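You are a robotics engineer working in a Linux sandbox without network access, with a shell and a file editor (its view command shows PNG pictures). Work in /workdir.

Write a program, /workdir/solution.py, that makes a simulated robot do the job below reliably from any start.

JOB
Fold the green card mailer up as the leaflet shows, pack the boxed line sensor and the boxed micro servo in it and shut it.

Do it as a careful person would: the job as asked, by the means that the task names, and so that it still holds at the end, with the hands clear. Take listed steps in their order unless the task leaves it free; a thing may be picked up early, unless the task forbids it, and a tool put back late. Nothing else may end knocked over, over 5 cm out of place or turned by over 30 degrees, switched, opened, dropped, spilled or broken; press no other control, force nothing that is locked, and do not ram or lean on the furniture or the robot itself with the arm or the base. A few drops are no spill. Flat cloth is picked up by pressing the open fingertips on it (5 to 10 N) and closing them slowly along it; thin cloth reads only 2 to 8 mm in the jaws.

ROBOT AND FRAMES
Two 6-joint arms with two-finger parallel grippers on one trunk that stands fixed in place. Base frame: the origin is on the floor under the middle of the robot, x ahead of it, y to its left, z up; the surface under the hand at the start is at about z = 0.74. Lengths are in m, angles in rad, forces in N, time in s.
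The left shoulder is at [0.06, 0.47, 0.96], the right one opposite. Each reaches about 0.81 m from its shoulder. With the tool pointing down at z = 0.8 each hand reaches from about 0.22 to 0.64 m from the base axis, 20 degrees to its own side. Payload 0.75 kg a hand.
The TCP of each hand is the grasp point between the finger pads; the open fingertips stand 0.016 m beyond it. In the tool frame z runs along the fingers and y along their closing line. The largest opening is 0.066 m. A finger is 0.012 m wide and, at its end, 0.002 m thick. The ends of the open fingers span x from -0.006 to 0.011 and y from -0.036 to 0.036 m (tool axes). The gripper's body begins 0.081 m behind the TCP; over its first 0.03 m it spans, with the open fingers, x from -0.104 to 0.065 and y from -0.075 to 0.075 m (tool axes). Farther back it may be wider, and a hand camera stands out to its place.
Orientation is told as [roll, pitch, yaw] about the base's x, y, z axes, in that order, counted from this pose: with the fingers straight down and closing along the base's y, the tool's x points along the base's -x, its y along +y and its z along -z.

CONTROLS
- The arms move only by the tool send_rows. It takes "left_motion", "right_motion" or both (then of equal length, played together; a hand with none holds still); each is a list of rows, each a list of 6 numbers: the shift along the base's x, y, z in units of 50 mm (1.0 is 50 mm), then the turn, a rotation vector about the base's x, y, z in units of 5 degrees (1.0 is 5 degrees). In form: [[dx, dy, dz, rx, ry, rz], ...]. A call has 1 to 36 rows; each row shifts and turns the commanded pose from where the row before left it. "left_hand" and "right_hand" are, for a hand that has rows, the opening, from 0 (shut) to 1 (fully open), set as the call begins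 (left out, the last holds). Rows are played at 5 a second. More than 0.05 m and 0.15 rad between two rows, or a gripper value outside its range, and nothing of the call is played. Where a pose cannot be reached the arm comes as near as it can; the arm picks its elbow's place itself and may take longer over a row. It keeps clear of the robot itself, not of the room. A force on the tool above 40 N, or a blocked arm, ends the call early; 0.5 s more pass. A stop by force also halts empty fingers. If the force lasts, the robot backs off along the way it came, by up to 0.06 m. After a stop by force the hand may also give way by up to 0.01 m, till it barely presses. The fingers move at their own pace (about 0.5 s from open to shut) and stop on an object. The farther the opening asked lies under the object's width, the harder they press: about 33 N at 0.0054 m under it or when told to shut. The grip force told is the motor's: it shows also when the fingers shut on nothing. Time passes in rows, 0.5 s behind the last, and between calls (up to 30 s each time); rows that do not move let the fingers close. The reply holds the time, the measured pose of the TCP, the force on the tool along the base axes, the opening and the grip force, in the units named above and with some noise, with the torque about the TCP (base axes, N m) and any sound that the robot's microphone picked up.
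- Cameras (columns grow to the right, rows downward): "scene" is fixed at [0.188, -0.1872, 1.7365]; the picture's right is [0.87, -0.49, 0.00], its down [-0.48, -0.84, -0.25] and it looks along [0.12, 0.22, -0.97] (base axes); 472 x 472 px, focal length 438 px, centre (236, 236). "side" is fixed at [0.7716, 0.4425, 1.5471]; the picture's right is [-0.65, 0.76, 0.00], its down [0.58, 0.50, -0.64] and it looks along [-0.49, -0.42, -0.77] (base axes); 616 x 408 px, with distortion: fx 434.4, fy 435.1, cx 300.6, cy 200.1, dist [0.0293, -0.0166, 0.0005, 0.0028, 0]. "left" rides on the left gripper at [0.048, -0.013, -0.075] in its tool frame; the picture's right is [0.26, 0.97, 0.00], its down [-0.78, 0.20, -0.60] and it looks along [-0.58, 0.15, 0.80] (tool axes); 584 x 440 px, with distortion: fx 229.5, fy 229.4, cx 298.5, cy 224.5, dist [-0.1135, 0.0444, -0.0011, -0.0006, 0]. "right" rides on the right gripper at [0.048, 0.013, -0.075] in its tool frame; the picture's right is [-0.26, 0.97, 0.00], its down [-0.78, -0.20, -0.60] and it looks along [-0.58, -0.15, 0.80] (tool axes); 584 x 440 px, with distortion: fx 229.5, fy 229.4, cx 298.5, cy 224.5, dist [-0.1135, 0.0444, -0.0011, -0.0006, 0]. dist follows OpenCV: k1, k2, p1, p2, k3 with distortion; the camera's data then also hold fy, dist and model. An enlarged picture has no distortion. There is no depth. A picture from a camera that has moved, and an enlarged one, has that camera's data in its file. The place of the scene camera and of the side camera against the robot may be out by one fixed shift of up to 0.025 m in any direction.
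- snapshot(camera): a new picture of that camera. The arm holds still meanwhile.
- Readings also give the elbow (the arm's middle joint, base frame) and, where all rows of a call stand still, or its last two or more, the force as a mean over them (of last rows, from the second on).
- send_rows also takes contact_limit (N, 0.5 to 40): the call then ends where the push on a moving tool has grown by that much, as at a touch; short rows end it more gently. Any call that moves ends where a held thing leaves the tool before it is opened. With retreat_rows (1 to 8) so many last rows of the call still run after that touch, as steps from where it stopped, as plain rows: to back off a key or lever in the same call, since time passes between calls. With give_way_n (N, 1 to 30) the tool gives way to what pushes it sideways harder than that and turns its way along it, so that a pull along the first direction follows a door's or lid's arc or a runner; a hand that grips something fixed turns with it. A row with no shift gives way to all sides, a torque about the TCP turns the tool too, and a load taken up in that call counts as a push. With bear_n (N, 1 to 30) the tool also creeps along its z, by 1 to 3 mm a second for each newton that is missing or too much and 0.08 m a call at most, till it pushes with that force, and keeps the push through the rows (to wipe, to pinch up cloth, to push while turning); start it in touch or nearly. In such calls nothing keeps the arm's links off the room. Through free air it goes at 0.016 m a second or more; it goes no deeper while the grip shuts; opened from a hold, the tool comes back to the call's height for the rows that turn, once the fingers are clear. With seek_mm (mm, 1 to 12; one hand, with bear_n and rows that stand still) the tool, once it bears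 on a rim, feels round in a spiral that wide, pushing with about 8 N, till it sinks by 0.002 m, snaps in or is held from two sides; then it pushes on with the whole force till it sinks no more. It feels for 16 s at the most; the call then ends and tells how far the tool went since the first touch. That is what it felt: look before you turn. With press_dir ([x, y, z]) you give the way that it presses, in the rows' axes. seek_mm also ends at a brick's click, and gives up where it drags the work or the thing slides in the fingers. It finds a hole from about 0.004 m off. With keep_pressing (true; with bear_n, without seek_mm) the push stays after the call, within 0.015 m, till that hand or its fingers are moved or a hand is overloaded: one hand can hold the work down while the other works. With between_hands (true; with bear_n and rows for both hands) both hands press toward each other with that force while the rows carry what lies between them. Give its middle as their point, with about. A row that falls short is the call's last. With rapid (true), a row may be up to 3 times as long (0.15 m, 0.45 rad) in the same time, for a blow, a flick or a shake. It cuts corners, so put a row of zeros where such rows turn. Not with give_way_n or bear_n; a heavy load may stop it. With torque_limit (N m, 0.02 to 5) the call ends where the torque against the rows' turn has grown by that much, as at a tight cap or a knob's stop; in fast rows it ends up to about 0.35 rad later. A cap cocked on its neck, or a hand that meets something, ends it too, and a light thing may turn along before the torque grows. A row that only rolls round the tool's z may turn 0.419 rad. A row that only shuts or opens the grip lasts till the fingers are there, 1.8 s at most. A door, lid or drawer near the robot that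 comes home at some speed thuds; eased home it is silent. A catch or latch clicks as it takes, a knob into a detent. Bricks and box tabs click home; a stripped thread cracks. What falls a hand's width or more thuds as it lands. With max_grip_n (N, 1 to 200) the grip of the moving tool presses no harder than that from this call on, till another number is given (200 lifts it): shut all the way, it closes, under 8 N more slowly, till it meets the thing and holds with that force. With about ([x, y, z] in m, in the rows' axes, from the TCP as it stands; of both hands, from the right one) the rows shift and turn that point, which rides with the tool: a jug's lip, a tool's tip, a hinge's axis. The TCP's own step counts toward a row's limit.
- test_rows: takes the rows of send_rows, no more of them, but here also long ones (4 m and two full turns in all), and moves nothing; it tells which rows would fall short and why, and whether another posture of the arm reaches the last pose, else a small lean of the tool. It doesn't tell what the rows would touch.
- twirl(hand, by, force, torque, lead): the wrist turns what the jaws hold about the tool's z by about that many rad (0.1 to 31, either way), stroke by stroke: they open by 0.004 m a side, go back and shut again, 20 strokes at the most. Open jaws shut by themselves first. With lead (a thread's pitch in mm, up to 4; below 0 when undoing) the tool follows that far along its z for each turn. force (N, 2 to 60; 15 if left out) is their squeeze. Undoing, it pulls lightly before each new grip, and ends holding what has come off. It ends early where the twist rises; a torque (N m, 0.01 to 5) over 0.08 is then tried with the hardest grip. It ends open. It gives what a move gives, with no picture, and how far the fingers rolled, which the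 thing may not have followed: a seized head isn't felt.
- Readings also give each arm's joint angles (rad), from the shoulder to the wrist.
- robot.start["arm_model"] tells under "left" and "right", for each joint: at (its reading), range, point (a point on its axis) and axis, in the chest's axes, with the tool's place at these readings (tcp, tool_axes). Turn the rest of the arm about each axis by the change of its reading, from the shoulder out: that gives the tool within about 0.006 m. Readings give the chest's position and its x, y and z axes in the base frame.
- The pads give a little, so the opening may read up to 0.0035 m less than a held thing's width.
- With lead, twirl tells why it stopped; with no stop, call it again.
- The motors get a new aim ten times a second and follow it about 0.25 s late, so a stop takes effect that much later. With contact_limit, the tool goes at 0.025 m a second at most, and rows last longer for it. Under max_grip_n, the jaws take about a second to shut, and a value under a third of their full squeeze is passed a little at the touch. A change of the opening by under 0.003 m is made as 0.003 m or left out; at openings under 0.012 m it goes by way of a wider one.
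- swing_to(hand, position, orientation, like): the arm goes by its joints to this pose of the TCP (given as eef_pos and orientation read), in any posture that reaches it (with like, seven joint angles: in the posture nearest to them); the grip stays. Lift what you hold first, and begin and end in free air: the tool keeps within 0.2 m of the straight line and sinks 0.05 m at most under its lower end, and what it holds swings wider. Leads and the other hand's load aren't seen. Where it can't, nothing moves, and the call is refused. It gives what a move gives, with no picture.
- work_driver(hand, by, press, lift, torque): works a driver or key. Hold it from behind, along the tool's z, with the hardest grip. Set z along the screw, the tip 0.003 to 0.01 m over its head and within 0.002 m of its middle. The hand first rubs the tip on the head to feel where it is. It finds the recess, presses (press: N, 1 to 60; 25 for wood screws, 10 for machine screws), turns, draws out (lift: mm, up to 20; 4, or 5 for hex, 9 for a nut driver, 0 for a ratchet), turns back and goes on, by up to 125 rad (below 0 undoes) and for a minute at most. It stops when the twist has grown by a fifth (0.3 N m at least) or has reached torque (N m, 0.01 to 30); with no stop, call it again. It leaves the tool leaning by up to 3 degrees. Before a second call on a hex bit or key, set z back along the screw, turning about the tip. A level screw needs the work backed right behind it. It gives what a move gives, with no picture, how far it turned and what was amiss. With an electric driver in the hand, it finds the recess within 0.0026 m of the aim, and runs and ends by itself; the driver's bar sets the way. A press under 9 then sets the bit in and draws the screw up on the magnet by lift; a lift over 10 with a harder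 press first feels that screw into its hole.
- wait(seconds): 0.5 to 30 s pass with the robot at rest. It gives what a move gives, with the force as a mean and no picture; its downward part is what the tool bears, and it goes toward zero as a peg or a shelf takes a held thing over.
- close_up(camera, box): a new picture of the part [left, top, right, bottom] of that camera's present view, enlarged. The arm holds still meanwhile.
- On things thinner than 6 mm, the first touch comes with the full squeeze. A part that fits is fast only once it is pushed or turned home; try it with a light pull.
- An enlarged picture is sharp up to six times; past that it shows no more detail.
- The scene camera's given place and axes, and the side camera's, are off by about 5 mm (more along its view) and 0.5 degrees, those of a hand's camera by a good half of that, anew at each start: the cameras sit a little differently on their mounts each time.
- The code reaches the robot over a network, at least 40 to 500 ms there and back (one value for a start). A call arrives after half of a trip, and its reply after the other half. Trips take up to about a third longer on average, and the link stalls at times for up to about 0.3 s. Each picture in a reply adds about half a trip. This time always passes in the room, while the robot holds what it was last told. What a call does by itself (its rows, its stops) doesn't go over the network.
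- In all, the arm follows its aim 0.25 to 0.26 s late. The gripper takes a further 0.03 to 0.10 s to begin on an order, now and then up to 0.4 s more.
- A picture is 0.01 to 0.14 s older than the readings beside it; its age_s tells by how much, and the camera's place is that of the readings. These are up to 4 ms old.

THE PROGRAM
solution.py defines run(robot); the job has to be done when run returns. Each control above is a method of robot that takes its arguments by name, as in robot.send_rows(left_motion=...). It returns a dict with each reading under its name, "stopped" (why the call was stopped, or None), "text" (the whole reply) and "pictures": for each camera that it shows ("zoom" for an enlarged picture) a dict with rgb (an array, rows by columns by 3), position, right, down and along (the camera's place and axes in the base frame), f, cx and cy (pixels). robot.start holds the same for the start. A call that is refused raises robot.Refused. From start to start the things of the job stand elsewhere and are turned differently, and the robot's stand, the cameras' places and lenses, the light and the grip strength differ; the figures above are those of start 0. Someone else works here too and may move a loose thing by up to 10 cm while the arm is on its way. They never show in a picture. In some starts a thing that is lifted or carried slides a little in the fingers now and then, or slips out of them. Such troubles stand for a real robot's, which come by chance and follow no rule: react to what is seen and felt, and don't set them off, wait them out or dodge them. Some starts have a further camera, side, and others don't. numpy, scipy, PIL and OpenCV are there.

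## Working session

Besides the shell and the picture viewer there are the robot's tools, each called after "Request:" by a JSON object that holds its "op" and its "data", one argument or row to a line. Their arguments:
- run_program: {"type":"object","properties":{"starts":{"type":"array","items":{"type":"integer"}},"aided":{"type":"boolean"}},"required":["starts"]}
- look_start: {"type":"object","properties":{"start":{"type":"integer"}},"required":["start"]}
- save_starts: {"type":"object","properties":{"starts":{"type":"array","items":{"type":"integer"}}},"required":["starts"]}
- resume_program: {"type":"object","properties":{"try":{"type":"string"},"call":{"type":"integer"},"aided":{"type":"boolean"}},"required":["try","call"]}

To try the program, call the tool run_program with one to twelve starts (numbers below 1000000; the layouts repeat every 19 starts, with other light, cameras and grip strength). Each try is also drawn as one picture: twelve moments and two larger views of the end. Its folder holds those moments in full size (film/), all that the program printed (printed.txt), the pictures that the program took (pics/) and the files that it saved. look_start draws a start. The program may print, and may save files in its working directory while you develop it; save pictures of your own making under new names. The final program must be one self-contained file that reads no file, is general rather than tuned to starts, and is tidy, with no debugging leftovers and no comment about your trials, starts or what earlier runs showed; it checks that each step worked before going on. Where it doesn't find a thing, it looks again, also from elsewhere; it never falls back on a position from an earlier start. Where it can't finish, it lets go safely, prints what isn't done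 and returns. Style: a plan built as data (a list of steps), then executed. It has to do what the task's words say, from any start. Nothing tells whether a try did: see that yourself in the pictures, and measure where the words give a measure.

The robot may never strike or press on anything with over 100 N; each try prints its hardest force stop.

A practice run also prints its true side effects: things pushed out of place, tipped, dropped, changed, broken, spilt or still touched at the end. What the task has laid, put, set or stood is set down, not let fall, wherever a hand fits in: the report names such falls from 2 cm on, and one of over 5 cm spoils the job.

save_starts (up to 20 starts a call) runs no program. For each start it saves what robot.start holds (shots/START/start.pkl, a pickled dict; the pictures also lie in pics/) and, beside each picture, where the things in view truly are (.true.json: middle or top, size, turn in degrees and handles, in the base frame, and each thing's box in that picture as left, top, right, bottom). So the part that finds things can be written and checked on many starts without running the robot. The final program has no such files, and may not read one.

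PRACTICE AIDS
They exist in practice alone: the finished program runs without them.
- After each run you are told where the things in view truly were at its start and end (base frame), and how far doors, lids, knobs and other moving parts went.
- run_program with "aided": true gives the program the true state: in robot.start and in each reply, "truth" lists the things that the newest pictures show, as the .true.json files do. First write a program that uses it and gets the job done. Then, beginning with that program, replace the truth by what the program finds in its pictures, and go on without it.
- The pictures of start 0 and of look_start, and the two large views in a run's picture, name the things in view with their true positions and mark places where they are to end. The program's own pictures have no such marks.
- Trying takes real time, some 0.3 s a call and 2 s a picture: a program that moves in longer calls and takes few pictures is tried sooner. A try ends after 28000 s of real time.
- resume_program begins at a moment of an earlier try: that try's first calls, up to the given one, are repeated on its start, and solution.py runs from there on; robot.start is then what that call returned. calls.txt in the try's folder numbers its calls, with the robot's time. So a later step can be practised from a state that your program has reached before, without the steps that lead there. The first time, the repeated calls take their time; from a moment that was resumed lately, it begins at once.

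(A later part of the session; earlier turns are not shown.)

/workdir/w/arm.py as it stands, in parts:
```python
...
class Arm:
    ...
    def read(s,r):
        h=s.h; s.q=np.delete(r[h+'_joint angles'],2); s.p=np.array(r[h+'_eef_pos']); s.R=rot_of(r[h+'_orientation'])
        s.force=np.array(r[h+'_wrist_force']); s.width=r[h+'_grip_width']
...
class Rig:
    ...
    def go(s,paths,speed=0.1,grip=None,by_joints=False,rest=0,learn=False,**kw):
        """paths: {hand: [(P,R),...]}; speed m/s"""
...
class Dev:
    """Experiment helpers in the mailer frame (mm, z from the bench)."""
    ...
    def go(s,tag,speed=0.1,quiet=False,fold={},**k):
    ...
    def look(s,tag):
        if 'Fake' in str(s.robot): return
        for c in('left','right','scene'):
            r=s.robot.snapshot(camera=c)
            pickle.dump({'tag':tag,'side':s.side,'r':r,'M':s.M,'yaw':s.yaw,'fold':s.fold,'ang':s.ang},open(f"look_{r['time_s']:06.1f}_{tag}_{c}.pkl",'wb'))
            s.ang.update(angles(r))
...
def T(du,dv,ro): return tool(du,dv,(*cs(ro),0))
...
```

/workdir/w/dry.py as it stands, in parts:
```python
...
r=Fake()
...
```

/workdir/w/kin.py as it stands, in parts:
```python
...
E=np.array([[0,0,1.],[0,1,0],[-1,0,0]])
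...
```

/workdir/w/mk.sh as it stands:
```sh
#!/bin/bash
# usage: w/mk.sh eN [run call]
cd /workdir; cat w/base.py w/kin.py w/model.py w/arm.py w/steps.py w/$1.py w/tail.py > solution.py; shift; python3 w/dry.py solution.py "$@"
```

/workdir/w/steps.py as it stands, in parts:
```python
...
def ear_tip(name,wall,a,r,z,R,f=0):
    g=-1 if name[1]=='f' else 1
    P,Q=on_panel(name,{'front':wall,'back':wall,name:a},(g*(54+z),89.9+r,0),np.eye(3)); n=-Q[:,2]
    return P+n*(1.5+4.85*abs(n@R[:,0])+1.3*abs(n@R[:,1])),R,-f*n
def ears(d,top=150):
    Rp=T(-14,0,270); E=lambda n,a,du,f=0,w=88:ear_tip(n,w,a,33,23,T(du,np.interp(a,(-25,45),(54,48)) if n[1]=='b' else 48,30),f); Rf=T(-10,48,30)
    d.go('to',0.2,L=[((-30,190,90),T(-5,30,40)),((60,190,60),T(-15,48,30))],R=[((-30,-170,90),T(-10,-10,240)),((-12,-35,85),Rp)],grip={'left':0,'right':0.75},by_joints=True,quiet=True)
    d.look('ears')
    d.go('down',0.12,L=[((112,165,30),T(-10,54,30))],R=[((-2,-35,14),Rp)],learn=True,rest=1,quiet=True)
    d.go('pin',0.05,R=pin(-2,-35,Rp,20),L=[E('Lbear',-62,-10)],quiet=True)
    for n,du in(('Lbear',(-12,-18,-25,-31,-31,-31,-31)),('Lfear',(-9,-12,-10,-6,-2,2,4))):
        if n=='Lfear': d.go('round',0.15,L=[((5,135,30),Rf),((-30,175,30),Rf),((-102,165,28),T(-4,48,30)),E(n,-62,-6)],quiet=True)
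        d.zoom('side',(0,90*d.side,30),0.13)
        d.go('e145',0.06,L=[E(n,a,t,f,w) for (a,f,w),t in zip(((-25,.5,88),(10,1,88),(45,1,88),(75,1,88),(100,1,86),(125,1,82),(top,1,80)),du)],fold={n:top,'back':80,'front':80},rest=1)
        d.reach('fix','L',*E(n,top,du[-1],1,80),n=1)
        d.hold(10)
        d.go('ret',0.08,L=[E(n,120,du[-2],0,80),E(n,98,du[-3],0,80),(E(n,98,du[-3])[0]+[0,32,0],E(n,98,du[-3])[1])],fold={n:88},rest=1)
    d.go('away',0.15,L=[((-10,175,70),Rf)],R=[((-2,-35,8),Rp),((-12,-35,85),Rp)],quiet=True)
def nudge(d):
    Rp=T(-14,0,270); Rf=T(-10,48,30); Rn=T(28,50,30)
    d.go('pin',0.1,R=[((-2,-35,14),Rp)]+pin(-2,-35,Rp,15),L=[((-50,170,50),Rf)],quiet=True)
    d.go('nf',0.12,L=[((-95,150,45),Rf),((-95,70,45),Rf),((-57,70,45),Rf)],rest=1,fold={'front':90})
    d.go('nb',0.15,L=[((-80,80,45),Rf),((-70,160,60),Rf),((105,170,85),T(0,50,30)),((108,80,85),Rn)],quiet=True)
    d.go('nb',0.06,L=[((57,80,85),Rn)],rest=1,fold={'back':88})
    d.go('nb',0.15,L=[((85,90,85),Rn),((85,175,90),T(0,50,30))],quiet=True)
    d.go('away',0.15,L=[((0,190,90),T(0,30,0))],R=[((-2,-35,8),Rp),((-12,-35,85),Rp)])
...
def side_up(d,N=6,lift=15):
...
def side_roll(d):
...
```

Request:
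{"op": "run_program", "data": {
  "starts": [7,0],
  "aided": true
}}

```text
start 7: the program crashed; ended at 3 s after 2 calls; force stops 0; side effects: none; picture: runs/036_start7/film.png
truly, at the start (base frame, m): green card mailer middle [0.355, 0.01, 0.741], turned -90.0 degrees; boxed line sensor middle [0.456, -0.285, 0.748], turned -122.0 degrees; green card mailer inside top [0.359, 0.01, 0.743], turned -90.0 degrees; boxed micro servo middle [0.414, 0.328, 0.748], turned -103.0 degrees; green card mailer left outer wall middle [0.355, 0.133, 0.741], turned to -0.0 degrees (shut 90.0, open 0.0); green card mailer left wall top middle [0.355, 0.166, 0.741], turned to 0.0 degrees (shut 90.0, open 0.0); green card mailer left front ear middle [0.273, 0.124, 0.741], turned to -0.0 degrees (shut 90.0, open 0.0); green card mailer left inner wall middle [0.355, 0.199, 0.741], turned to 0.0 degrees (shut 90.0, open 0.0); green card mailer left back ear middle [0.437, 0.124, 0.741], turned to 0.0 degrees (shut 90.0, open 0.0); green card mailer right wall top middle [0.355, -0.145, 0.741], turned to 0.0 degrees (shut 90.0, open 0.0); green card mailer right outer wall middle [0.355, -0.113, 0.741], turned to -0.0 degrees (shut 90.0, open 0.0); green card mailer right inner wall middle [0.355, -0.178, 0.741], turned to 0.0 degrees (shut 90.0, open 0.0); green card mailer right front ear middle [0.273, -0.103, 0.741], turned to -0.0 degrees (shut 90.0, open 0.0); green card mailer front wall middle [0.272, 0.01, 0.741], turned to 0.0 degrees (shut 90.0, open 0.0); green card mailer right back ear middle [0.438, -0.103, 0.741], turned to 0.0 degrees (shut 90.0, open 0.0); green card mailer back wall middle [0.439, 0.01, 0.741], turned to -0.0 degrees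 (shut 90.0, open 0.0)
truly, at the end (base frame, m): green card mailer middle [0.355, 0.01, 0.741], turned -90.0 degrees; boxed line sensor middle [0.456, -0.285, 0.748], turned -122.0 degrees; green card mailer inside top [0.359, 0.01, 0.743], turned -90.0 degrees; boxed micro servo middle [0.414, 0.328, 0.748], turned -103.0 degrees; green card mailer right lid wing middle [0.521, -0.093, 0.741], turned to 0.0 degrees (shut 90.0, open 0.0); green card mailer lid middle [0.521, 0.011, 0.741], turned to -0.0 degrees (shut 90.0, open 0.0); green card mailer left lid wing middle [0.521, 0.114, 0.741], turned to 0.0 degrees (shut 90.0, open 0.0); green card mailer tuck flap middle [0.599, 0.011, 0.741], turned to -0.0 degrees (shut 90.0, open 0.0); green card mailer back wall middle [0.439, 0.01, 0.741], turned to -0.0 degrees (shut 90.0, open 0.0); green card mailer right back ear middle [0.438, -0.103, 0.741], turned to 0.0 degrees (shut 90.0, open 0.0); green card mailer left back ear middle [0.437, 0.124, 0.741], turned to 0.0 degrees (shut 90.0, open 0.0); green card mailer right outer wall middle [0.355, -0.113, 0.741], turned to -0.0 degrees (shut 90.0, open 0.0); green card mailer left outer wall middle [0.355, 0.133, 0.741], turned to -0.0 degrees (shut 90.0, open 0.0); green card mailer left wall top middle [0.355, 0.166, 0.741], turned to 0.0 degrees (shut 90.0, open 0.0); green card mailer right wall top middle [0.355, -0.145, 0.741], turned to 0.0 degrees (shut 90.0, open 0.0); green card mailer left inner wall middle [0.355, 0.199, 0.741], turned to 0.0 degrees (shut 90.0, open 0.0)
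truly, parts that move: green card mailer left outer wall turns from 90 (shut) to 0 (open) degrees: -0 at the start, -0 to -0 on the way, -0 at the end; green card mailer left wall top turns from 90 (shut) to 0 (open) degrees: 0 at the start, 0 to 0 on the way, 0 at the end; green card mailer left front ear turns from 90 (shut) to 0 (open) degrees: -0 at the start, -0 to -0 on the way, -0 at the end; green card mailer left inner wall turns from 90 (shut) to 0 (open) degrees: 0 at the start, 0 to 0 on the way, 0 at the end; green card mailer left back ear turns from 90 (shut) to 0 (open) degrees: 0 at the start, 0 to 0 on the way, 0 at the end; green card mailer right wall top turns from 90 (shut) to 0 (open) degrees: 0 at the start, 0 to 0 on the way, 0 at the end; green card mailer right outer wall turns from 90 (shut) to 0 (open) degrees: -0 at the start, -0 to -0 on the way, -0 at the end; green card mailer right inner wall turns from 90 (shut) to 0 (open) degrees: 0 at the start, 0 to 0 on the way, 0 at the end
Traceback (most recent call last):
  File "solution.py", line 483, in run
    try: main(robot)
         ~~~~^^^^^^^
  File "solution.py", line 476, in main
    d=Dev(robot); w=wing_lift(d)
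                    ~~~~~~~~~^^^
  File "solution.py", line 330, in wing_lift
    d.look('wing')
    ~~~~~~^^^^^^^^
  File "solution.py", line 288, in look
    pickle.dump({'tag':tag,'side':s.side,'r':r,'M':s.M,'yaw':s.yaw,'fold':s.fold,'ang':s.ang},open(f"look_{r['time_s']:06.1f}_{tag}_{c}.pkl",'wb'))
                                                                                                           ~^^^^^^^^^^
KeyError: 'time_s'

start 0: the program crashed; ended at 3 s after 2 calls; force stops 0; side effects: none; picture: runs/036_start0/film.png
truly, at the start (base frame, m): green card mailer middle [0.332, -0.052, 0.741], turned -90.0 degrees; boxed line sensor middle [0.369, -0.335, 0.748], turned -106.0 degrees; green card mailer inside top [0.336, -0.052, 0.743], turned -90.0 degrees; boxed micro servo middle [0.408, 0.312, 0.748], turned -118.0 degrees; green card mailer right inner wall middle [0.333, -0.24, 0.741], turned to 0.0 degrees (shut 90.0, open 0.0); green card mailer right lid wing middle [0.498, -0.155, 0.741], turned to 0.0 degrees (shut 90.0, open 0.0); green card mailer right back ear middle [0.415, -0.165, 0.741], turned to 0.0 degrees (shut 90.0, open 0.0); green card mailer right wall top middle [0.333, -0.208, 0.741], turned to 0.0 degrees (shut 90.0, open 0.0); green card mailer right outer wall middle [0.332, -0.175, 0.741], turned to -0.0 degrees (shut 90.0, open 0.0); green card mailer left front ear middle [0.25, 0.062, 0.741], turned to -0.0 degrees (shut 90.0, open 0.0); green card mailer left outer wall middle [0.332, 0.071, 0.741], turned to -0.0 degrees (shut 90.0, open 0.0); green card mailer left wall top middle [0.332, 0.104, 0.741], turned to 0.0 degrees (shut 90.0, open 0.0); green card mailer left inner wall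 middle [0.332, 0.136, 0.741], turned to 0.0 degrees (shut 90.0, open 0.0); green card mailer front wall middle [0.249, -0.052, 0.741], turned to 0.0 degrees (shut 90.0, open 0.0); green card mailer left back ear middle [0.414, 0.062, 0.741], turned to 0.0 degrees (shut 90.0, open 0.0); green card mailer lid middle [0.498, -0.051, 0.741], turned to -0.0 degrees (shut 90.0, open 0.0)
truly, at the end (base frame, m): green card mailer middle [0.332, -0.052, 0.741], turned -90.0 degrees; boxed line sensor middle [0.369, -0.335, 0.748], turned -106.0 degrees; green card mailer inside top [0.336, -0.052, 0.743], turned -90.0 degrees; boxed micro servo middle [0.408, 0.312, 0.748], turned -118.0 degrees; green card mailer lid middle [0.498, -0.051, 0.741], turned to -0.0 degrees (shut 90.0, open 0.0); green card mailer left lid wing middle [0.498, 0.052, 0.741], turned to 0.0 degrees (shut 90.0, open 0.0); green card mailer right lid wing middle [0.498, -0.155, 0.741], turned to 0.0 degrees (shut 90.0, open 0.0); green card mailer tuck flap middle [0.576, -0.051, 0.741], turned to -0.0 degrees (shut 90.0, open 0.0); green card mailer back wall middle [0.416, -0.052, 0.741], turned to -0.0 degrees (shut 90.0, open 0.0); green card mailer right back ear middle [0.415, -0.165, 0.741], turned to 0.0 degrees (shut 90.0, open 0.0); green card mailer left back ear middle [0.414, 0.062, 0.741], turned to 0.0 degrees (shut 90.0, open 0.0); green card mailer right outer wall middle [0.332, -0.175, 0.741], turned to -0.0 degrees (shut 90.0, open 0.0); green card mailer left outer wall middle [0.332, 0.071, 0.741], turned to -0.0 degrees (shut 90.0, open 0.0); green card mailer left wall top middle [0.332, 0.104, 0.741], turned to 0.0 degrees (shut 90.0, open 0.0); green card mailer left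 inner wall middle [0.332, 0.136, 0.741], turned to 0.0 degrees (shut 90.0, open 0.0); green card mailer right wall top middle [0.333, -0.208, 0.741], turned to 0.0 degrees (shut 90.0, open 0.0)
truly, parts that move: green card mailer right inner wall turns from 90 (shut) to 0 (open) degrees: 0 at the start, 0 to 0 on the way, 0 at the end; green card mailer right lid wing turns from 90 (shut) to 0 (open) degrees: 0 at the start, 0 to 0 on the way, 0 at the end; green card mailer right back ear turns from 90 (shut) to 0 (open) degrees: 0 at the start, 0 to 0 on the way, 0 at the end; green card mailer right wall top turns from 90 (shut) to 0 (open) degrees: 0 at the start, 0 to 0 on the way, 0 at the end; green card mailer right outer wall turns from 90 (shut) to 0 (open) degrees: -0 at the start, -0 to -0 on the way, -0 at the end; green card mailer left front ear turns from 90 (shut) to 0 (open) degrees: -0 at the start, -0 to -0 on the way, -0 at the end; green card mailer left outer wall turns from 90 (shut) to 0 (open) degrees: -0 at the start, -0 to -0 on the way, -0 at the end; green card mailer left wall top turns from 90 (shut) to 0 (open) degrees: 0 at the start, 0 to 0 on the way, 0 at the end
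Traceback (most recent call last):
  File "solution.py", line 483, in run
    try: main(robot)
         ~~~~^^^^^^^
  File "solution.py", line 476, in main
    d=Dev(robot); w=wing_lift(d)
                    ~~~~~~~~~^^^
  File "solution.py", line 330, in wing_lift
    d.look('wing')
    ~~~~~~^^^^^^^^
  File "solution.py", line 288, in look
    pickle.dump({'tag':tag,'side':s.side,'r':r,'M':s.M,'yaw':s.yaw,'fold':s.fold,'ang':s.ang},open(f"look_{r['time_s']:06.1f}_{tag}_{c}.pkl",'wb'))
                                                                                                           ~^^^^^^^^^^
KeyError: 'time_s'
```

```bash
cd /workdir; python3 - <<'E'
s=open('w/arm.py').read()
s=s.replace("""'ang':s.ang},open(f"look_{r['time_s']:06.1f}""","""'ang':s.ang,'last':s.rig.last,'cal':s.cal,'shift':s.shift},open(f"look_{s.rig.last['time_s']:06.1f}""")
s=s.replace("""        if 'Fake' in str(s.robot): return
        for c in('left'""","""        for c in('left'""")
open('w/arm.py','w').write(s)
E
w/mk.sh e22 2>&1 | tail -2
```

```text
a90 n=6 lfinger-Linner=-3 l[0.85 0.44 1.75 0.19 0.49 -2.50]
sim time 345
```

Request:
{"op": "run_program", "data": {
  "starts": [7,0],
  "aided": true
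}}

```text
start 7: the program ran to its end; ended at 213 s after 92 calls; force stops 1, the hardest at 47 N; side effects: post box is still touched; picture: runs/037_start7/film.png
truly, at the start (base frame, m): green card mailer middle [0.355, 0.01, 0.741], turned -90.0 degrees; boxed line sensor middle [0.456, -0.285, 0.748], turned -122.0 degrees; green card mailer inside top [0.359, 0.01, 0.743], turned -90.0 degrees; boxed micro servo middle [0.414, 0.328, 0.748], turned -103.0 degrees; green card mailer left outer wall middle [0.355, 0.133, 0.741], turned to -0.0 degrees (shut 90.0, open 0.0); green card mailer left wall top middle [0.355, 0.166, 0.741], turned to 0.0 degrees (shut 90.0, open 0.0); green card mailer left front ear middle [0.273, 0.124, 0.741], turned to -0.0 degrees (shut 90.0, open 0.0); green card mailer left inner wall middle [0.355, 0.199, 0.741], turned to 0.0 degrees (shut 90.0, open 0.0); green card mailer left back ear middle [0.437, 0.124, 0.741], turned to 0.0 degrees (shut 90.0, open 0.0); green card mailer right wall top middle [0.355, -0.145, 0.741], turned to 0.0 degrees (shut 90.0, open 0.0); green card mailer right outer wall middle [0.355, -0.113, 0.741], turned to -0.0 degrees (shut 90.0, open 0.0); green card mailer right inner wall middle [0.355, -0.178, 0.741], turned to 0.0 degrees (shut 90.0, open 0.0); green card mailer right front ear middle [0.273, -0.103, 0.741], turned to -0.0 degrees (shut 90.0, open 0.0); green card mailer front wall middle [0.272, 0.01, 0.741], turned to 0.0 degrees (shut 90.0, open 0.0); green card mailer right back ear middle [0.438, -0.103, 0.741], turned to 0.0 degrees (shut 90.0, open 0.0); green card mailer back wall middle [0.439, 0.01, 0.741], turned to -0.0 degrees (shut 90.0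, open 0.0)
truly, at the end (base frame, m): green card mailer middle [0.417, -0.035, 0.741], turned -115.0 degrees; boxed line sensor middle [0.456, -0.285, 0.748], turned -122.0 degrees; green card mailer inside top [0.42, -0.036, 0.743], turned -115.0 degrees; boxed micro servo middle [0.414, 0.328, 0.748], turned -103.0 degrees; green card mailer back wall middle [0.465, -0.057, 0.771], turned to 92.5 degrees (shut 90.0, open 0.0); green card mailer front wall middle [0.365, -0.011, 0.771], turned to 85.3 degrees (shut 90.0, open 0.0); green card mailer left back ear middle [0.481, 0.036, 0.769], turned to 88.3 degrees (shut 90.0, open 0.0); green card mailer right inner wall middle [0.338, -0.206, 0.742], turned to -0.1 degrees (shut 90.0, open 0.0); green card mailer right front ear middle [0.312, -0.11, 0.769], turned to -19.0 degrees (shut 90.0, open 0.0); green card mailer right wall top middle [0.352, -0.176, 0.742], turned to -0.2 degrees (shut 90.0, open 0.0); green card mailer left outer wall middle [0.468, 0.077, 0.742], turned to 0.0 degrees (shut 90.0, open 0.0); green card mailer left front ear middle [0.419, 0.088, 0.77], turned to 18.3 degrees (shut 90.0, open 0.0); green card mailer lid middle [0.461, -0.055, 0.853], turned to 0.1 degrees (shut 90.0, open 0.0); green card mailer right outer wall middle [0.365, -0.146, 0.742], turned to 0.2 degrees (shut 90.0, open 0.0); green card mailer left lid wing middle [0.503, 0.04, 0.853], turned to 4.5 degrees (shut 90.0, open 0.0); green card mailer left wall top middle [0.482, 0.107, 0.742], turned to 0.5 degrees (shut 90.0, open 0.0)
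truly, parts that move: green card mailer left outer wall turns from 90 (shut) to 0 (open) degrees: -0 at the start, -0.3 to 2.5 on the way, 0 at the end; green card mailer left wall top turns from 90 (shut) to 0 (open) degrees: 0 at the start, -0.1 to 0.5 on the way, 0.5 at the end; green card mailer left front ear turns from 90 (shut) to 0 (open) degrees: -0 at the start, -39.7 to 38 on the way, 18.3 at the end; green card mailer left inner wall turns from 90 (shut) to 0 (open) degrees: 0 at the start, 0 to 0.2 on the way, 0.1 at the end; green card mailer left back ear turns from 90 (shut) to 0 (open) degrees: 0 at the start, -61.6 to 151.2 on the way, 88.3 at the end; green card mailer right wall top turns from 90 (shut) to 0 (open) degrees: 0 at the start, -0.5 to 0.2 on the way, -0.2 at the end; green card mailer right outer wall turns from 90 (shut) to 0 (open) degrees: -0 at the start, -1.4 to 2.6 on the way, 0.2 at the end; green card mailer right inner wall turns from 90 (shut) to 0 (open) degrees: 0 at the start, -0.1 to 0.8 on the way, -0.1 at the end
 742]-89/0 Lbackear=-33 Llidwing=5 Rbackear=-34
drag l[56.5 174.9 5.9]e[3 0 1]F[-5 1 8] r[46.1 -188.9 5.9]e[2 1 1]F[-7 0 9] M[395 1 742]-90/0 Lbackear=-33 Llidwing=5 Rbackear=-34
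up l[-2.1 169.2 78.2]e[-2 -1 -2]F[1 1 -4] r[-0.7 -181.2 12.9]e[-1 1 -1]F[2 0 -3] M[396 1 742]-90/0 Lbackear=-33 Llidwing=5 Rbackear=-34
f90 l[-30.5 -25.6 53.3]e[0 -1 -1]F[-0 -6 -3] M[403 2 742]-92/0 Llidwing=5 Rbackear=-34 Rinner=1 Router=-1 back=92 front=83
f145 l[10.3 -22.6 38.0]e[-3 0 4]F[-9 4 19] M[406 3 741]-93/0 Lfrontear=-10 Llidwing=5 Rbackear=-34 Rfrontear=-10 back=90 front=143
held M[406 3 741]-93/0 Lbackear=-33 Lfrontear=-30 Llidwing=5 Rbackear=-34 Rfrontear=-30 back=89 front=149
held M[406 3 741]-93/0 Lbackear=-33 Lfrontear=-40 Llidwing=5 Rbackear=-34 Rfrontear=-40 back=88 front=151
ret l[-59.2 -0.2 109.8]e[1 -0 -0]F[4 -4 -1] r[-0.7 -181.0 40.7]e[-1 1 1]F[3 2 -2] M[408 3 741]-94/0 Lfrontear=-20 Llidwing=5 Rbackear=-34 Rfrontear=-20 back=88 front=90
e145 l[38.8 64.0 27.5]e[1 1 -0]F[-4 3 2] M[398 -10 741]-93/0 Lbackear=151 Lfrontear=-20 Llidwing=5 Rbackear=-34 Rfrontear=-20 back=79 front=90
fix l[39.6 63.1 27.8]e[3 0 0]F[2 -1 0] M[398 -10 741]-93/0 Lbackear=151 Lfrontear=-20 Llidwing=5 Rbackear=-34 Rfrontear=-20 back=79 front=90
held M[398 -10 741]-93/0 Lbackear=149 Lfrontear=-20 Llidwing=5 Rbackear=-34 Rfrontear=-20 back=79 front=90
ret l[24.0 121.1 24.3]e[2 -1 -1]F[1 -3 -3] M[398 -10 741]-93/0 Lbackear=89 Lfrontear=-20 Llidwing=5 Rbackear=-34 Rfrontear=-20 back=79 front=90
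e145 l[-33.9 83.1 19.8]e[5 20 -8]F[-8 20 7] M[410 -24 741]-99/0 Lbackear=88 Lfrontear=36 Rbackear=-34 Rfrontear=-20 Router=1 back=81 front=94
fix l[-25.5 79.7 19.2]e[2 29 -16]F[-14 22 2] M[428 -43 742]-106/0 Lbackear=88 Lfrontear=37 Rbackear=-34 Rfrontear=-20 Router=1 back=82 front=94
held M[428 -44 741]-106/0 Lbackear=88 Lfrontear=38 Rbackear=-34 Rfrontear=-19 Router=1 back=82 front=94
ret l[-20.6 124.8 23.9]e[1 3 -2]F[4 -1 -3] M[434 -50 741]-111/0 Lbackear=88 Lfrontear=28 Llidwing=4 Rbackear=-34 Rfrontear=-19 back=83 front=92
STOPPED stopped in row 23 (right hand): the force on the tool passed its limit at 47 N (the readings are from after the stop); the commanded pose is now the measured one
e145 r[-92.4 -199.4 2.9]e[-0 -0 -0]F[0 0 0] M[417 -35 741]-115/0 Lbackear=88 Lfrontear=18 Llidwing=4 Rbackear=32 Rfrontear=-19 back=92 front=85 stopped in row 23 (right hand): the force on the tool passed its limit at 47 N (the readings are from after the stop); the commanded pose is now the measured one
HALT

start 0: the program crashed; ended at 15 s after 10 calls; force stops 0; side effects: post box lid is still touched; post box left dust is still touched; picture: runs/037_start0/film.png
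truly, at the start (base frame, m): green card mailer middle [0.332, -0.052, 0.741], turned -90.0 degrees; boxed line sensor middle [0.369, -0.335, 0.748], turned -106.0 degrees; green card mailer inside top [0.336, -0.052, 0.743], turned -90.0 degrees; boxed micro servo middle [0.408, 0.312, 0.748], turned -118.0 degrees; green card mailer right inner wall middle [0.333, -0.24, 0.741], turned to 0.0 degrees (shut 90.0, open 0.0); green card mailer right lid wing middle [0.498, -0.155, 0.741], turned to 0.0 degrees (shut 90.0, open 0.0); green card mailer right back ear middle [0.415, -0.165, 0.741], turned to 0.0 degrees (shut 90.0, open 0.0); green card mailer right wall top middle [0.333, -0.208, 0.741], turned to 0.0 degrees (shut 90.0, open 0.0); green card mailer right outer wall middle [0.332, -0.175, 0.741], turned to -0.0 degrees (shut 90.0, open 0.0); green card mailer left front ear middle [0.25, 0.062, 0.741], turned to -0.0 degrees (shut 90.0, open 0.0); green card mailer left outer wall middle [0.332, 0.071, 0.741], turned to -0.0 degrees (shut 90.0, open 0.0); green card mailer left wall top middle [0.332, 0.104, 0.741], turned to 0.0 degrees (shut 90.0, open 0.0); green card mailer left inner wall middle [0.332, 0.136, 0.741], turned to 0.0 degrees (shut 90.0, open 0.0); green card mailer front wall middle [0.249, -0.052, 0.741], turned to 0.0 degrees (shut 90.0, open 0.0); green card mailer left back ear middle [0.414, 0.062, 0.741], turned to 0.0 degrees (shut 90.0, open 0.0); green card mailer lid middle [0.498, -0.051, 0.741], turned to -0.0 degrees (shut 90.0, open 0.0)
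truly, at the end (base frame, m): green card mailer middle [0.332, -0.052, 0.742], turned -90.0 degrees; boxed line sensor middle [0.369, -0.335, 0.748], turned -106.0 degrees; green card mailer inside top [0.336, -0.052, 0.743], turned -90.0 degrees; boxed micro servo middle [0.408, 0.312, 0.748], turned -118.0 degrees; green card mailer lid middle [0.498, -0.052, 0.741], turned to 0.0 degrees (shut 90.0, open 0.0); green card mailer right lid wing middle [0.498, -0.156, 0.742], turned to 0.3 degrees (shut 90.0, open 0.0); green card mailer left lid wing middle [0.498, 0.025, 0.762], turned to 103.8 degrees (shut 90.0, open 0.0); green card mailer tuck flap middle [0.576, -0.052, 0.742], turned to 0.2 degrees (shut 90.0, open 0.0); green card mailer back wall middle [0.416, -0.052, 0.741], turned to -0.0 degrees (shut 90.0, open 0.0); green card mailer right back ear middle [0.414, -0.166, 0.742], turned to 0.2 degrees (shut 90.0, open 0.0); green card mailer left back ear middle [0.414, 0.062, 0.742], turned to 0.1 degrees (shut 90.0, open 0.0); green card mailer right outer wall middle [0.332, -0.175, 0.742], turned to 0.0 degrees (shut 90.0, open 0.0); green card mailer right wall top middle [0.332, -0.208, 0.742], turned to -0.0 degrees (shut 90.0, open 0.0); green card mailer left outer wall middle [0.332, 0.071, 0.742], turned to 0.0 degrees (shut 90.0, open 0.0); green card mailer right inner wall middle [0.332, -0.24, 0.742], turned to -0.0 degrees (shut 90.0, open 0.0); green card mailer left wall top middle [0.332, 0.104, 0.742], turned to -0.0 degrees (shut 90.0, open 0.0)
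truly, parts that move: green card mailer right inner wall turns from 90 (shut) to 0 (open) degrees: 0 at the start, 0 to 0 on the way, -0 at the end; green card mailer right lid wing turns from 90 (shut) to 0 (open) degrees: 0 at the start, 0 to 0.3 on the way, 0.3 at the end; green card mailer right back ear turns from 90 (shut) to 0 (open) degrees: 0 at the start, 0 to 0.2 on the way, 0.2 at the end; green card mailer right wall top turns from 90 (shut) to 0 (open) degrees: 0 at the start, 0 to 0 on the way, -0 at the end; green card mailer right outer wall turns from 90 (shut) to 0 (open) degrees: -0 at the start, -0 to -0 on the way, 0 at the end; green card mailer left front ear turns from 90 (shut) to 0 (open) degrees: -0 at the start, -0 to -0 on the way, -0 at the end; green card mailer left outer wall turns from 90 (shut) to 0 (open) degrees: -0 at the start, -0 to -0 on the way, 0 at the end; green card mailer left wall top turns from 90 (shut) to 0 (open) degrees: 0 at the start, 0 to 0 on the way, -0 at the end
arc l[177.3 35.6 60.1]e[2 -6 7]F[-2 4 3] r[172.0 -45.8 5.1]e[-2 -1 0]F[0 2 23] M[332 -52 742]-90/0 Llidwing=104
Traceback (most recent call last):
  File "solution.py", line 482, in run
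    try: main(robot)
         ~~~~^^^^^^^
  File "solution.py", line 475, in main
    d=Dev(robot); w=wing_lift(d)
                    ~~~~~~~~~^^^
  File "solution.py", line 336, in wing_lift
    d.go('off',0.1,L=[pad((177,100,60),Rl,1,66.6),pad((177,130,70),Rl,1,66.6),((177,140,80),Rl)],R=[((174,-45,8),Rh),((174,-45,50),Rh)],quiet=True,fold={'Lwing':48})
    ~~~~^^^^^^^^^^^^^^^^^^^^^^^^^^^^^^^^^^^^^^^^^^^^^^^^^^^^^^^^^^^^^^^^^^^^^^^^^^^^^^^^^^^^^^^^^^^^^^^^^^^^^^^^^^^^^^^^^^^^^^^^^^^^^^^^^^^^^^^^^^^^^^^^^^^^^^^^^^^^^
  File "solution.py", line 262, in go
    ok=s.rig.go(paths,speed,**k)
  File "solution.py", line 202, in go
    legs={h:s.arm[h].leg(at[h],by_joints,*p[min(k,len(p)-1)]) for h,p in paths.items()}
            ~~~~~~~~~~~~^^^^^^^^^^^^^^^^^^^^^^^^^^^^^^^^^^^^^
  File "solution.py", line 190, in leg
    if q1 is None: raise ValueError(f'{s.h} out of reach {P}')
                   ^^^^^^^^^^^^^^^^^^^^^^^^^^^^^^^^^^^^^^^^^^^
ValueError: left out of reach [0.50963775 0.01268814 0.808056  ]
```

```bash
cd /workdir
head -14 runs/037_start7/printed.txt | cut -c1-190; grep -n wait runs/037_start7/calls.txt; sed -n '58,70p' runs/037_start7/calls.txt
```

```text
arc l[182.6 47.7 59.7]e[7 6 7]F[-2 6 9] r[175.1 -55.5 4.9]e[1 -11 -0]F[3 2 20] M[357 10 742]-93/0 Llidwing=82
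in l[179.7 102.6 20.5]e[-0 -1 1]F[-1 1 0] r[-75.9 3.1 6.3]e[0 3 1]F[-1 -0 25] M[358 11 741]-93/0 Llidwing=40
0.0017
f25 l[137.4 106.3 132.2]e[-0 -1 -0]F[5 -3 -3] M[352 11 765]-93/26 Llidwing=26 Louter=2 Router=2 back=8 front=26 lid=3
f68 l[4.4 114.4 216.3]e[7 6 -12]F[6 -1 -12] M[329 18 786]-89/54 Llidwing=15 Louter=1 Router=3 back=29 front=54 lid=-2
f30 l[130.4 110.7 138.8]e[-1 3 -4]F[-4 2 -0] M[350 13 767]-92/27 Llidwing=26 Louter=2 Router=2 back=11 front=27 lid=-1
f0 l[175.3 104.5 32.3]e[-2 -2 -1]F[-5 1 3] r[-18.0 -37.4 16.3]e[0 3 2]F[-1 -1 1] M[357 7 744]-92/3 Llidwing=31 Router=1 back=9 front=25
b55 l[122.9 108.3 106.6]e[4 -0 -3]F[4 -2 -8] M[357 7 742]-92/0 Llidwing=20 Router=1 back=50 front=25 lid=5
b105 l[7.6 110.4 117.9]e[1 1 -0]F[6 1 -6] M[355 8 741]-91/0 Llidwing=11 Louter=1 Router=1 back=105 front=25 lid=4
held M[354 9 741]-90/0 Llidwing=-19 Louter=1 back=106 front=25 lid=4
ret l[114.7 110.8 110.3]e[-1 1 -1]F[-3 1 2] M[353 9 741]-90/0 Llidwing=4 back=59 front=25
over l[125.4 63.4 77.9]e[-1 -2 0]F[-6 3 2] r[1.9 -181.0 5.9]e[2 1 1]F[-2 -1 20] M[352 6 742]-90/0 Llidwing=4 back=54
p125 l[-3.8 45.6 89.2]e[4 1 3]F[3 -4 -1] M[352 6 742]-90/0 Llidwing=5 back=124 lid=4
p150 l[17.3 45.7 34.9]e[7 1 6]F[6 6 19] M[352 6 741]-90/0 Lbackear=-10 Llidwing=5 Rbackear=-10 back=142 lid=1
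31:31 58.9 s wait
45:45 87.2 s wait
46:46 94.9 s wait
64:64 131.6 s wait
65:65 139.3 s wait
76:76 168.7 s wait
82:82 189.9 s wait
58 116.9 s snapshot
59 117.3 s snapshot
60 120.2 s send_rows
61 120.5 s close_up
62 123.0 s send_rows
63 125.8 s send_rows
64 131.6 s wait
65 139.3 s wait
66 143.3 s send_rows
67 147.0 s send_rows
68 147.3 s snapshot
69 147.6 s snapshot
70 148.0 s snapshot
```

```bash
cd /workdir; python3 - <<'E'
s=open('w/steps.py').read()
s=s.replace("ear_tip(n,w,a,33,23,T(du","ear_tip(n,w,a,38,13,T(du")
s=s.replace("((-25,.5,88),(10,1,88),(45,1,88),(75,1,88),(100,1,86),(125,1,82),(top,1,80))","((-25,.5,88),(10,.7,88),(45,.7,88),(75,.7,88),(100,.7,87),(125,.7,85),(top,.7,84))")
s=s.replace("top,du[-1],1,80)","top,du[-1],.7,84)").replace("du[-2],0,80)","du[-2],0,84)").replace("du[-3],0,80)","du[-3],0,84)").replace("'back':80,'front':80","'back':85,'front':85")
s=s.replace("((112,165,30),T(-10,54,30))","((112,165,22),T(-10,54,30))").replace("((-102,165,28),T(-4,48,30))","((-102,165,20),T(-4,48,30))").replace("E(n,-62,-6)","E(n,-52,-4)")
open('w/steps.py','w').write(s)
E
cat > w/e23.py <<'E'
def main(robot):
    d=Dev(robot,run='037_start7'); d.fold={'front':90,'back':88,'Lwing':5,'Lfear':-20,'Rfear':-20,'Lbear':-33,'Rbear':-33}
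    ears(d); d.side=-1; ears(d)
    if min(d.ang['front'],d.ang['back'])<85: nudge(d)
    side_up(d); side_roll(d)
    d.side=1; side_up(d); side_roll(d)
    d.go('park',0.2,L=[((-40,300,200),T(0,0,300))],R=[((-40,-300,200),T(0,0,240))],by_joints=True); d.look('end')
E
w/mk.sh e23 037_start7 66
```

```text
sim time 343from 143.3
pin n=14 table=10.58 lfinger-Lbear=-4 l[0.46 0.90 1.50 1.33 0.77 -1.86] r[1.01 0.88 1.22 -0.32 0.94 -1.91]
e145 n=13 table=10.84 lrail-Lfear=4 lfinger-Lbear=-4 l[0.72 0.73 1.85 2.14 0.40 -2.47]
ret n=6 lrail-Lfear=8 l[0.61 0.65 2.05 2.16 0.52 -2.61]
round n=10 lfinger-Lfear=-3 l[0.66 0.59 2.17 1.73 0.63 -2.23]
e145 n=13 lfinger-Lfear=-1 l[0.67 0.72 1.79 1.34 0.68 -1.76]
pin n=14 table=10.58 rfinger-Rbear=-4 l[1.00 0.85 1.29 -0.33 0.83 -2.01] r[0.47 0.83 1.66 1.56 0.71 -2.03]
e145 n=13 table=10.84 rrail-Rfear=4 rfinger-Rbear=-4 r[0.77 0.71 1.89 2.54 0.40 -2.75]
ret n=6 rrail-Rfear=8 r[0.69 0.63 2.11 2.54 0.55 -2.84]
round n=11 rfinger-Rfear=-3 r[0.75 0.57 2.21 2.06 0.61 -2.39]
e145 n=13 rfinger-Rfear=-1 r[0.71 0.70 1.85 1.56 0.62 -1.86]
a90 n=6 rfinger-Rinner=-3 r[0.85 0.46 1.72 0.14 0.54 -2.42]
land n=10 lim=0.15 l[0.60 0.60 1.79 0.27 0.63 -2.84] r[0.95 0.76 1.51 -0.14 0.51 -2.10]
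load n=3 lim=0.15 l[0.60 0.60 1.78 0.27 0.63 -2.83] r[0.95 0.76 1.51 -0.14 0.51 -2.10]
back n=6 lim=0.15 l[0.60 0.60 1.79 0.27 0.63 -2.84] r[0.95 0.76 1.51 -0.14 0.51 -2.10]
a90 n=6 lfinger-Linner=-3 l[0.81 0.46 1.71 0.25 0.54 -2.64]
to n=3 lim=0.05 l[0.59 0.31 2.03 0.30 0.43 -2.93]
c1 n=9 lim=0.05 l[0.82 0.47 1.74 0.01 0.54 -2.44]
```

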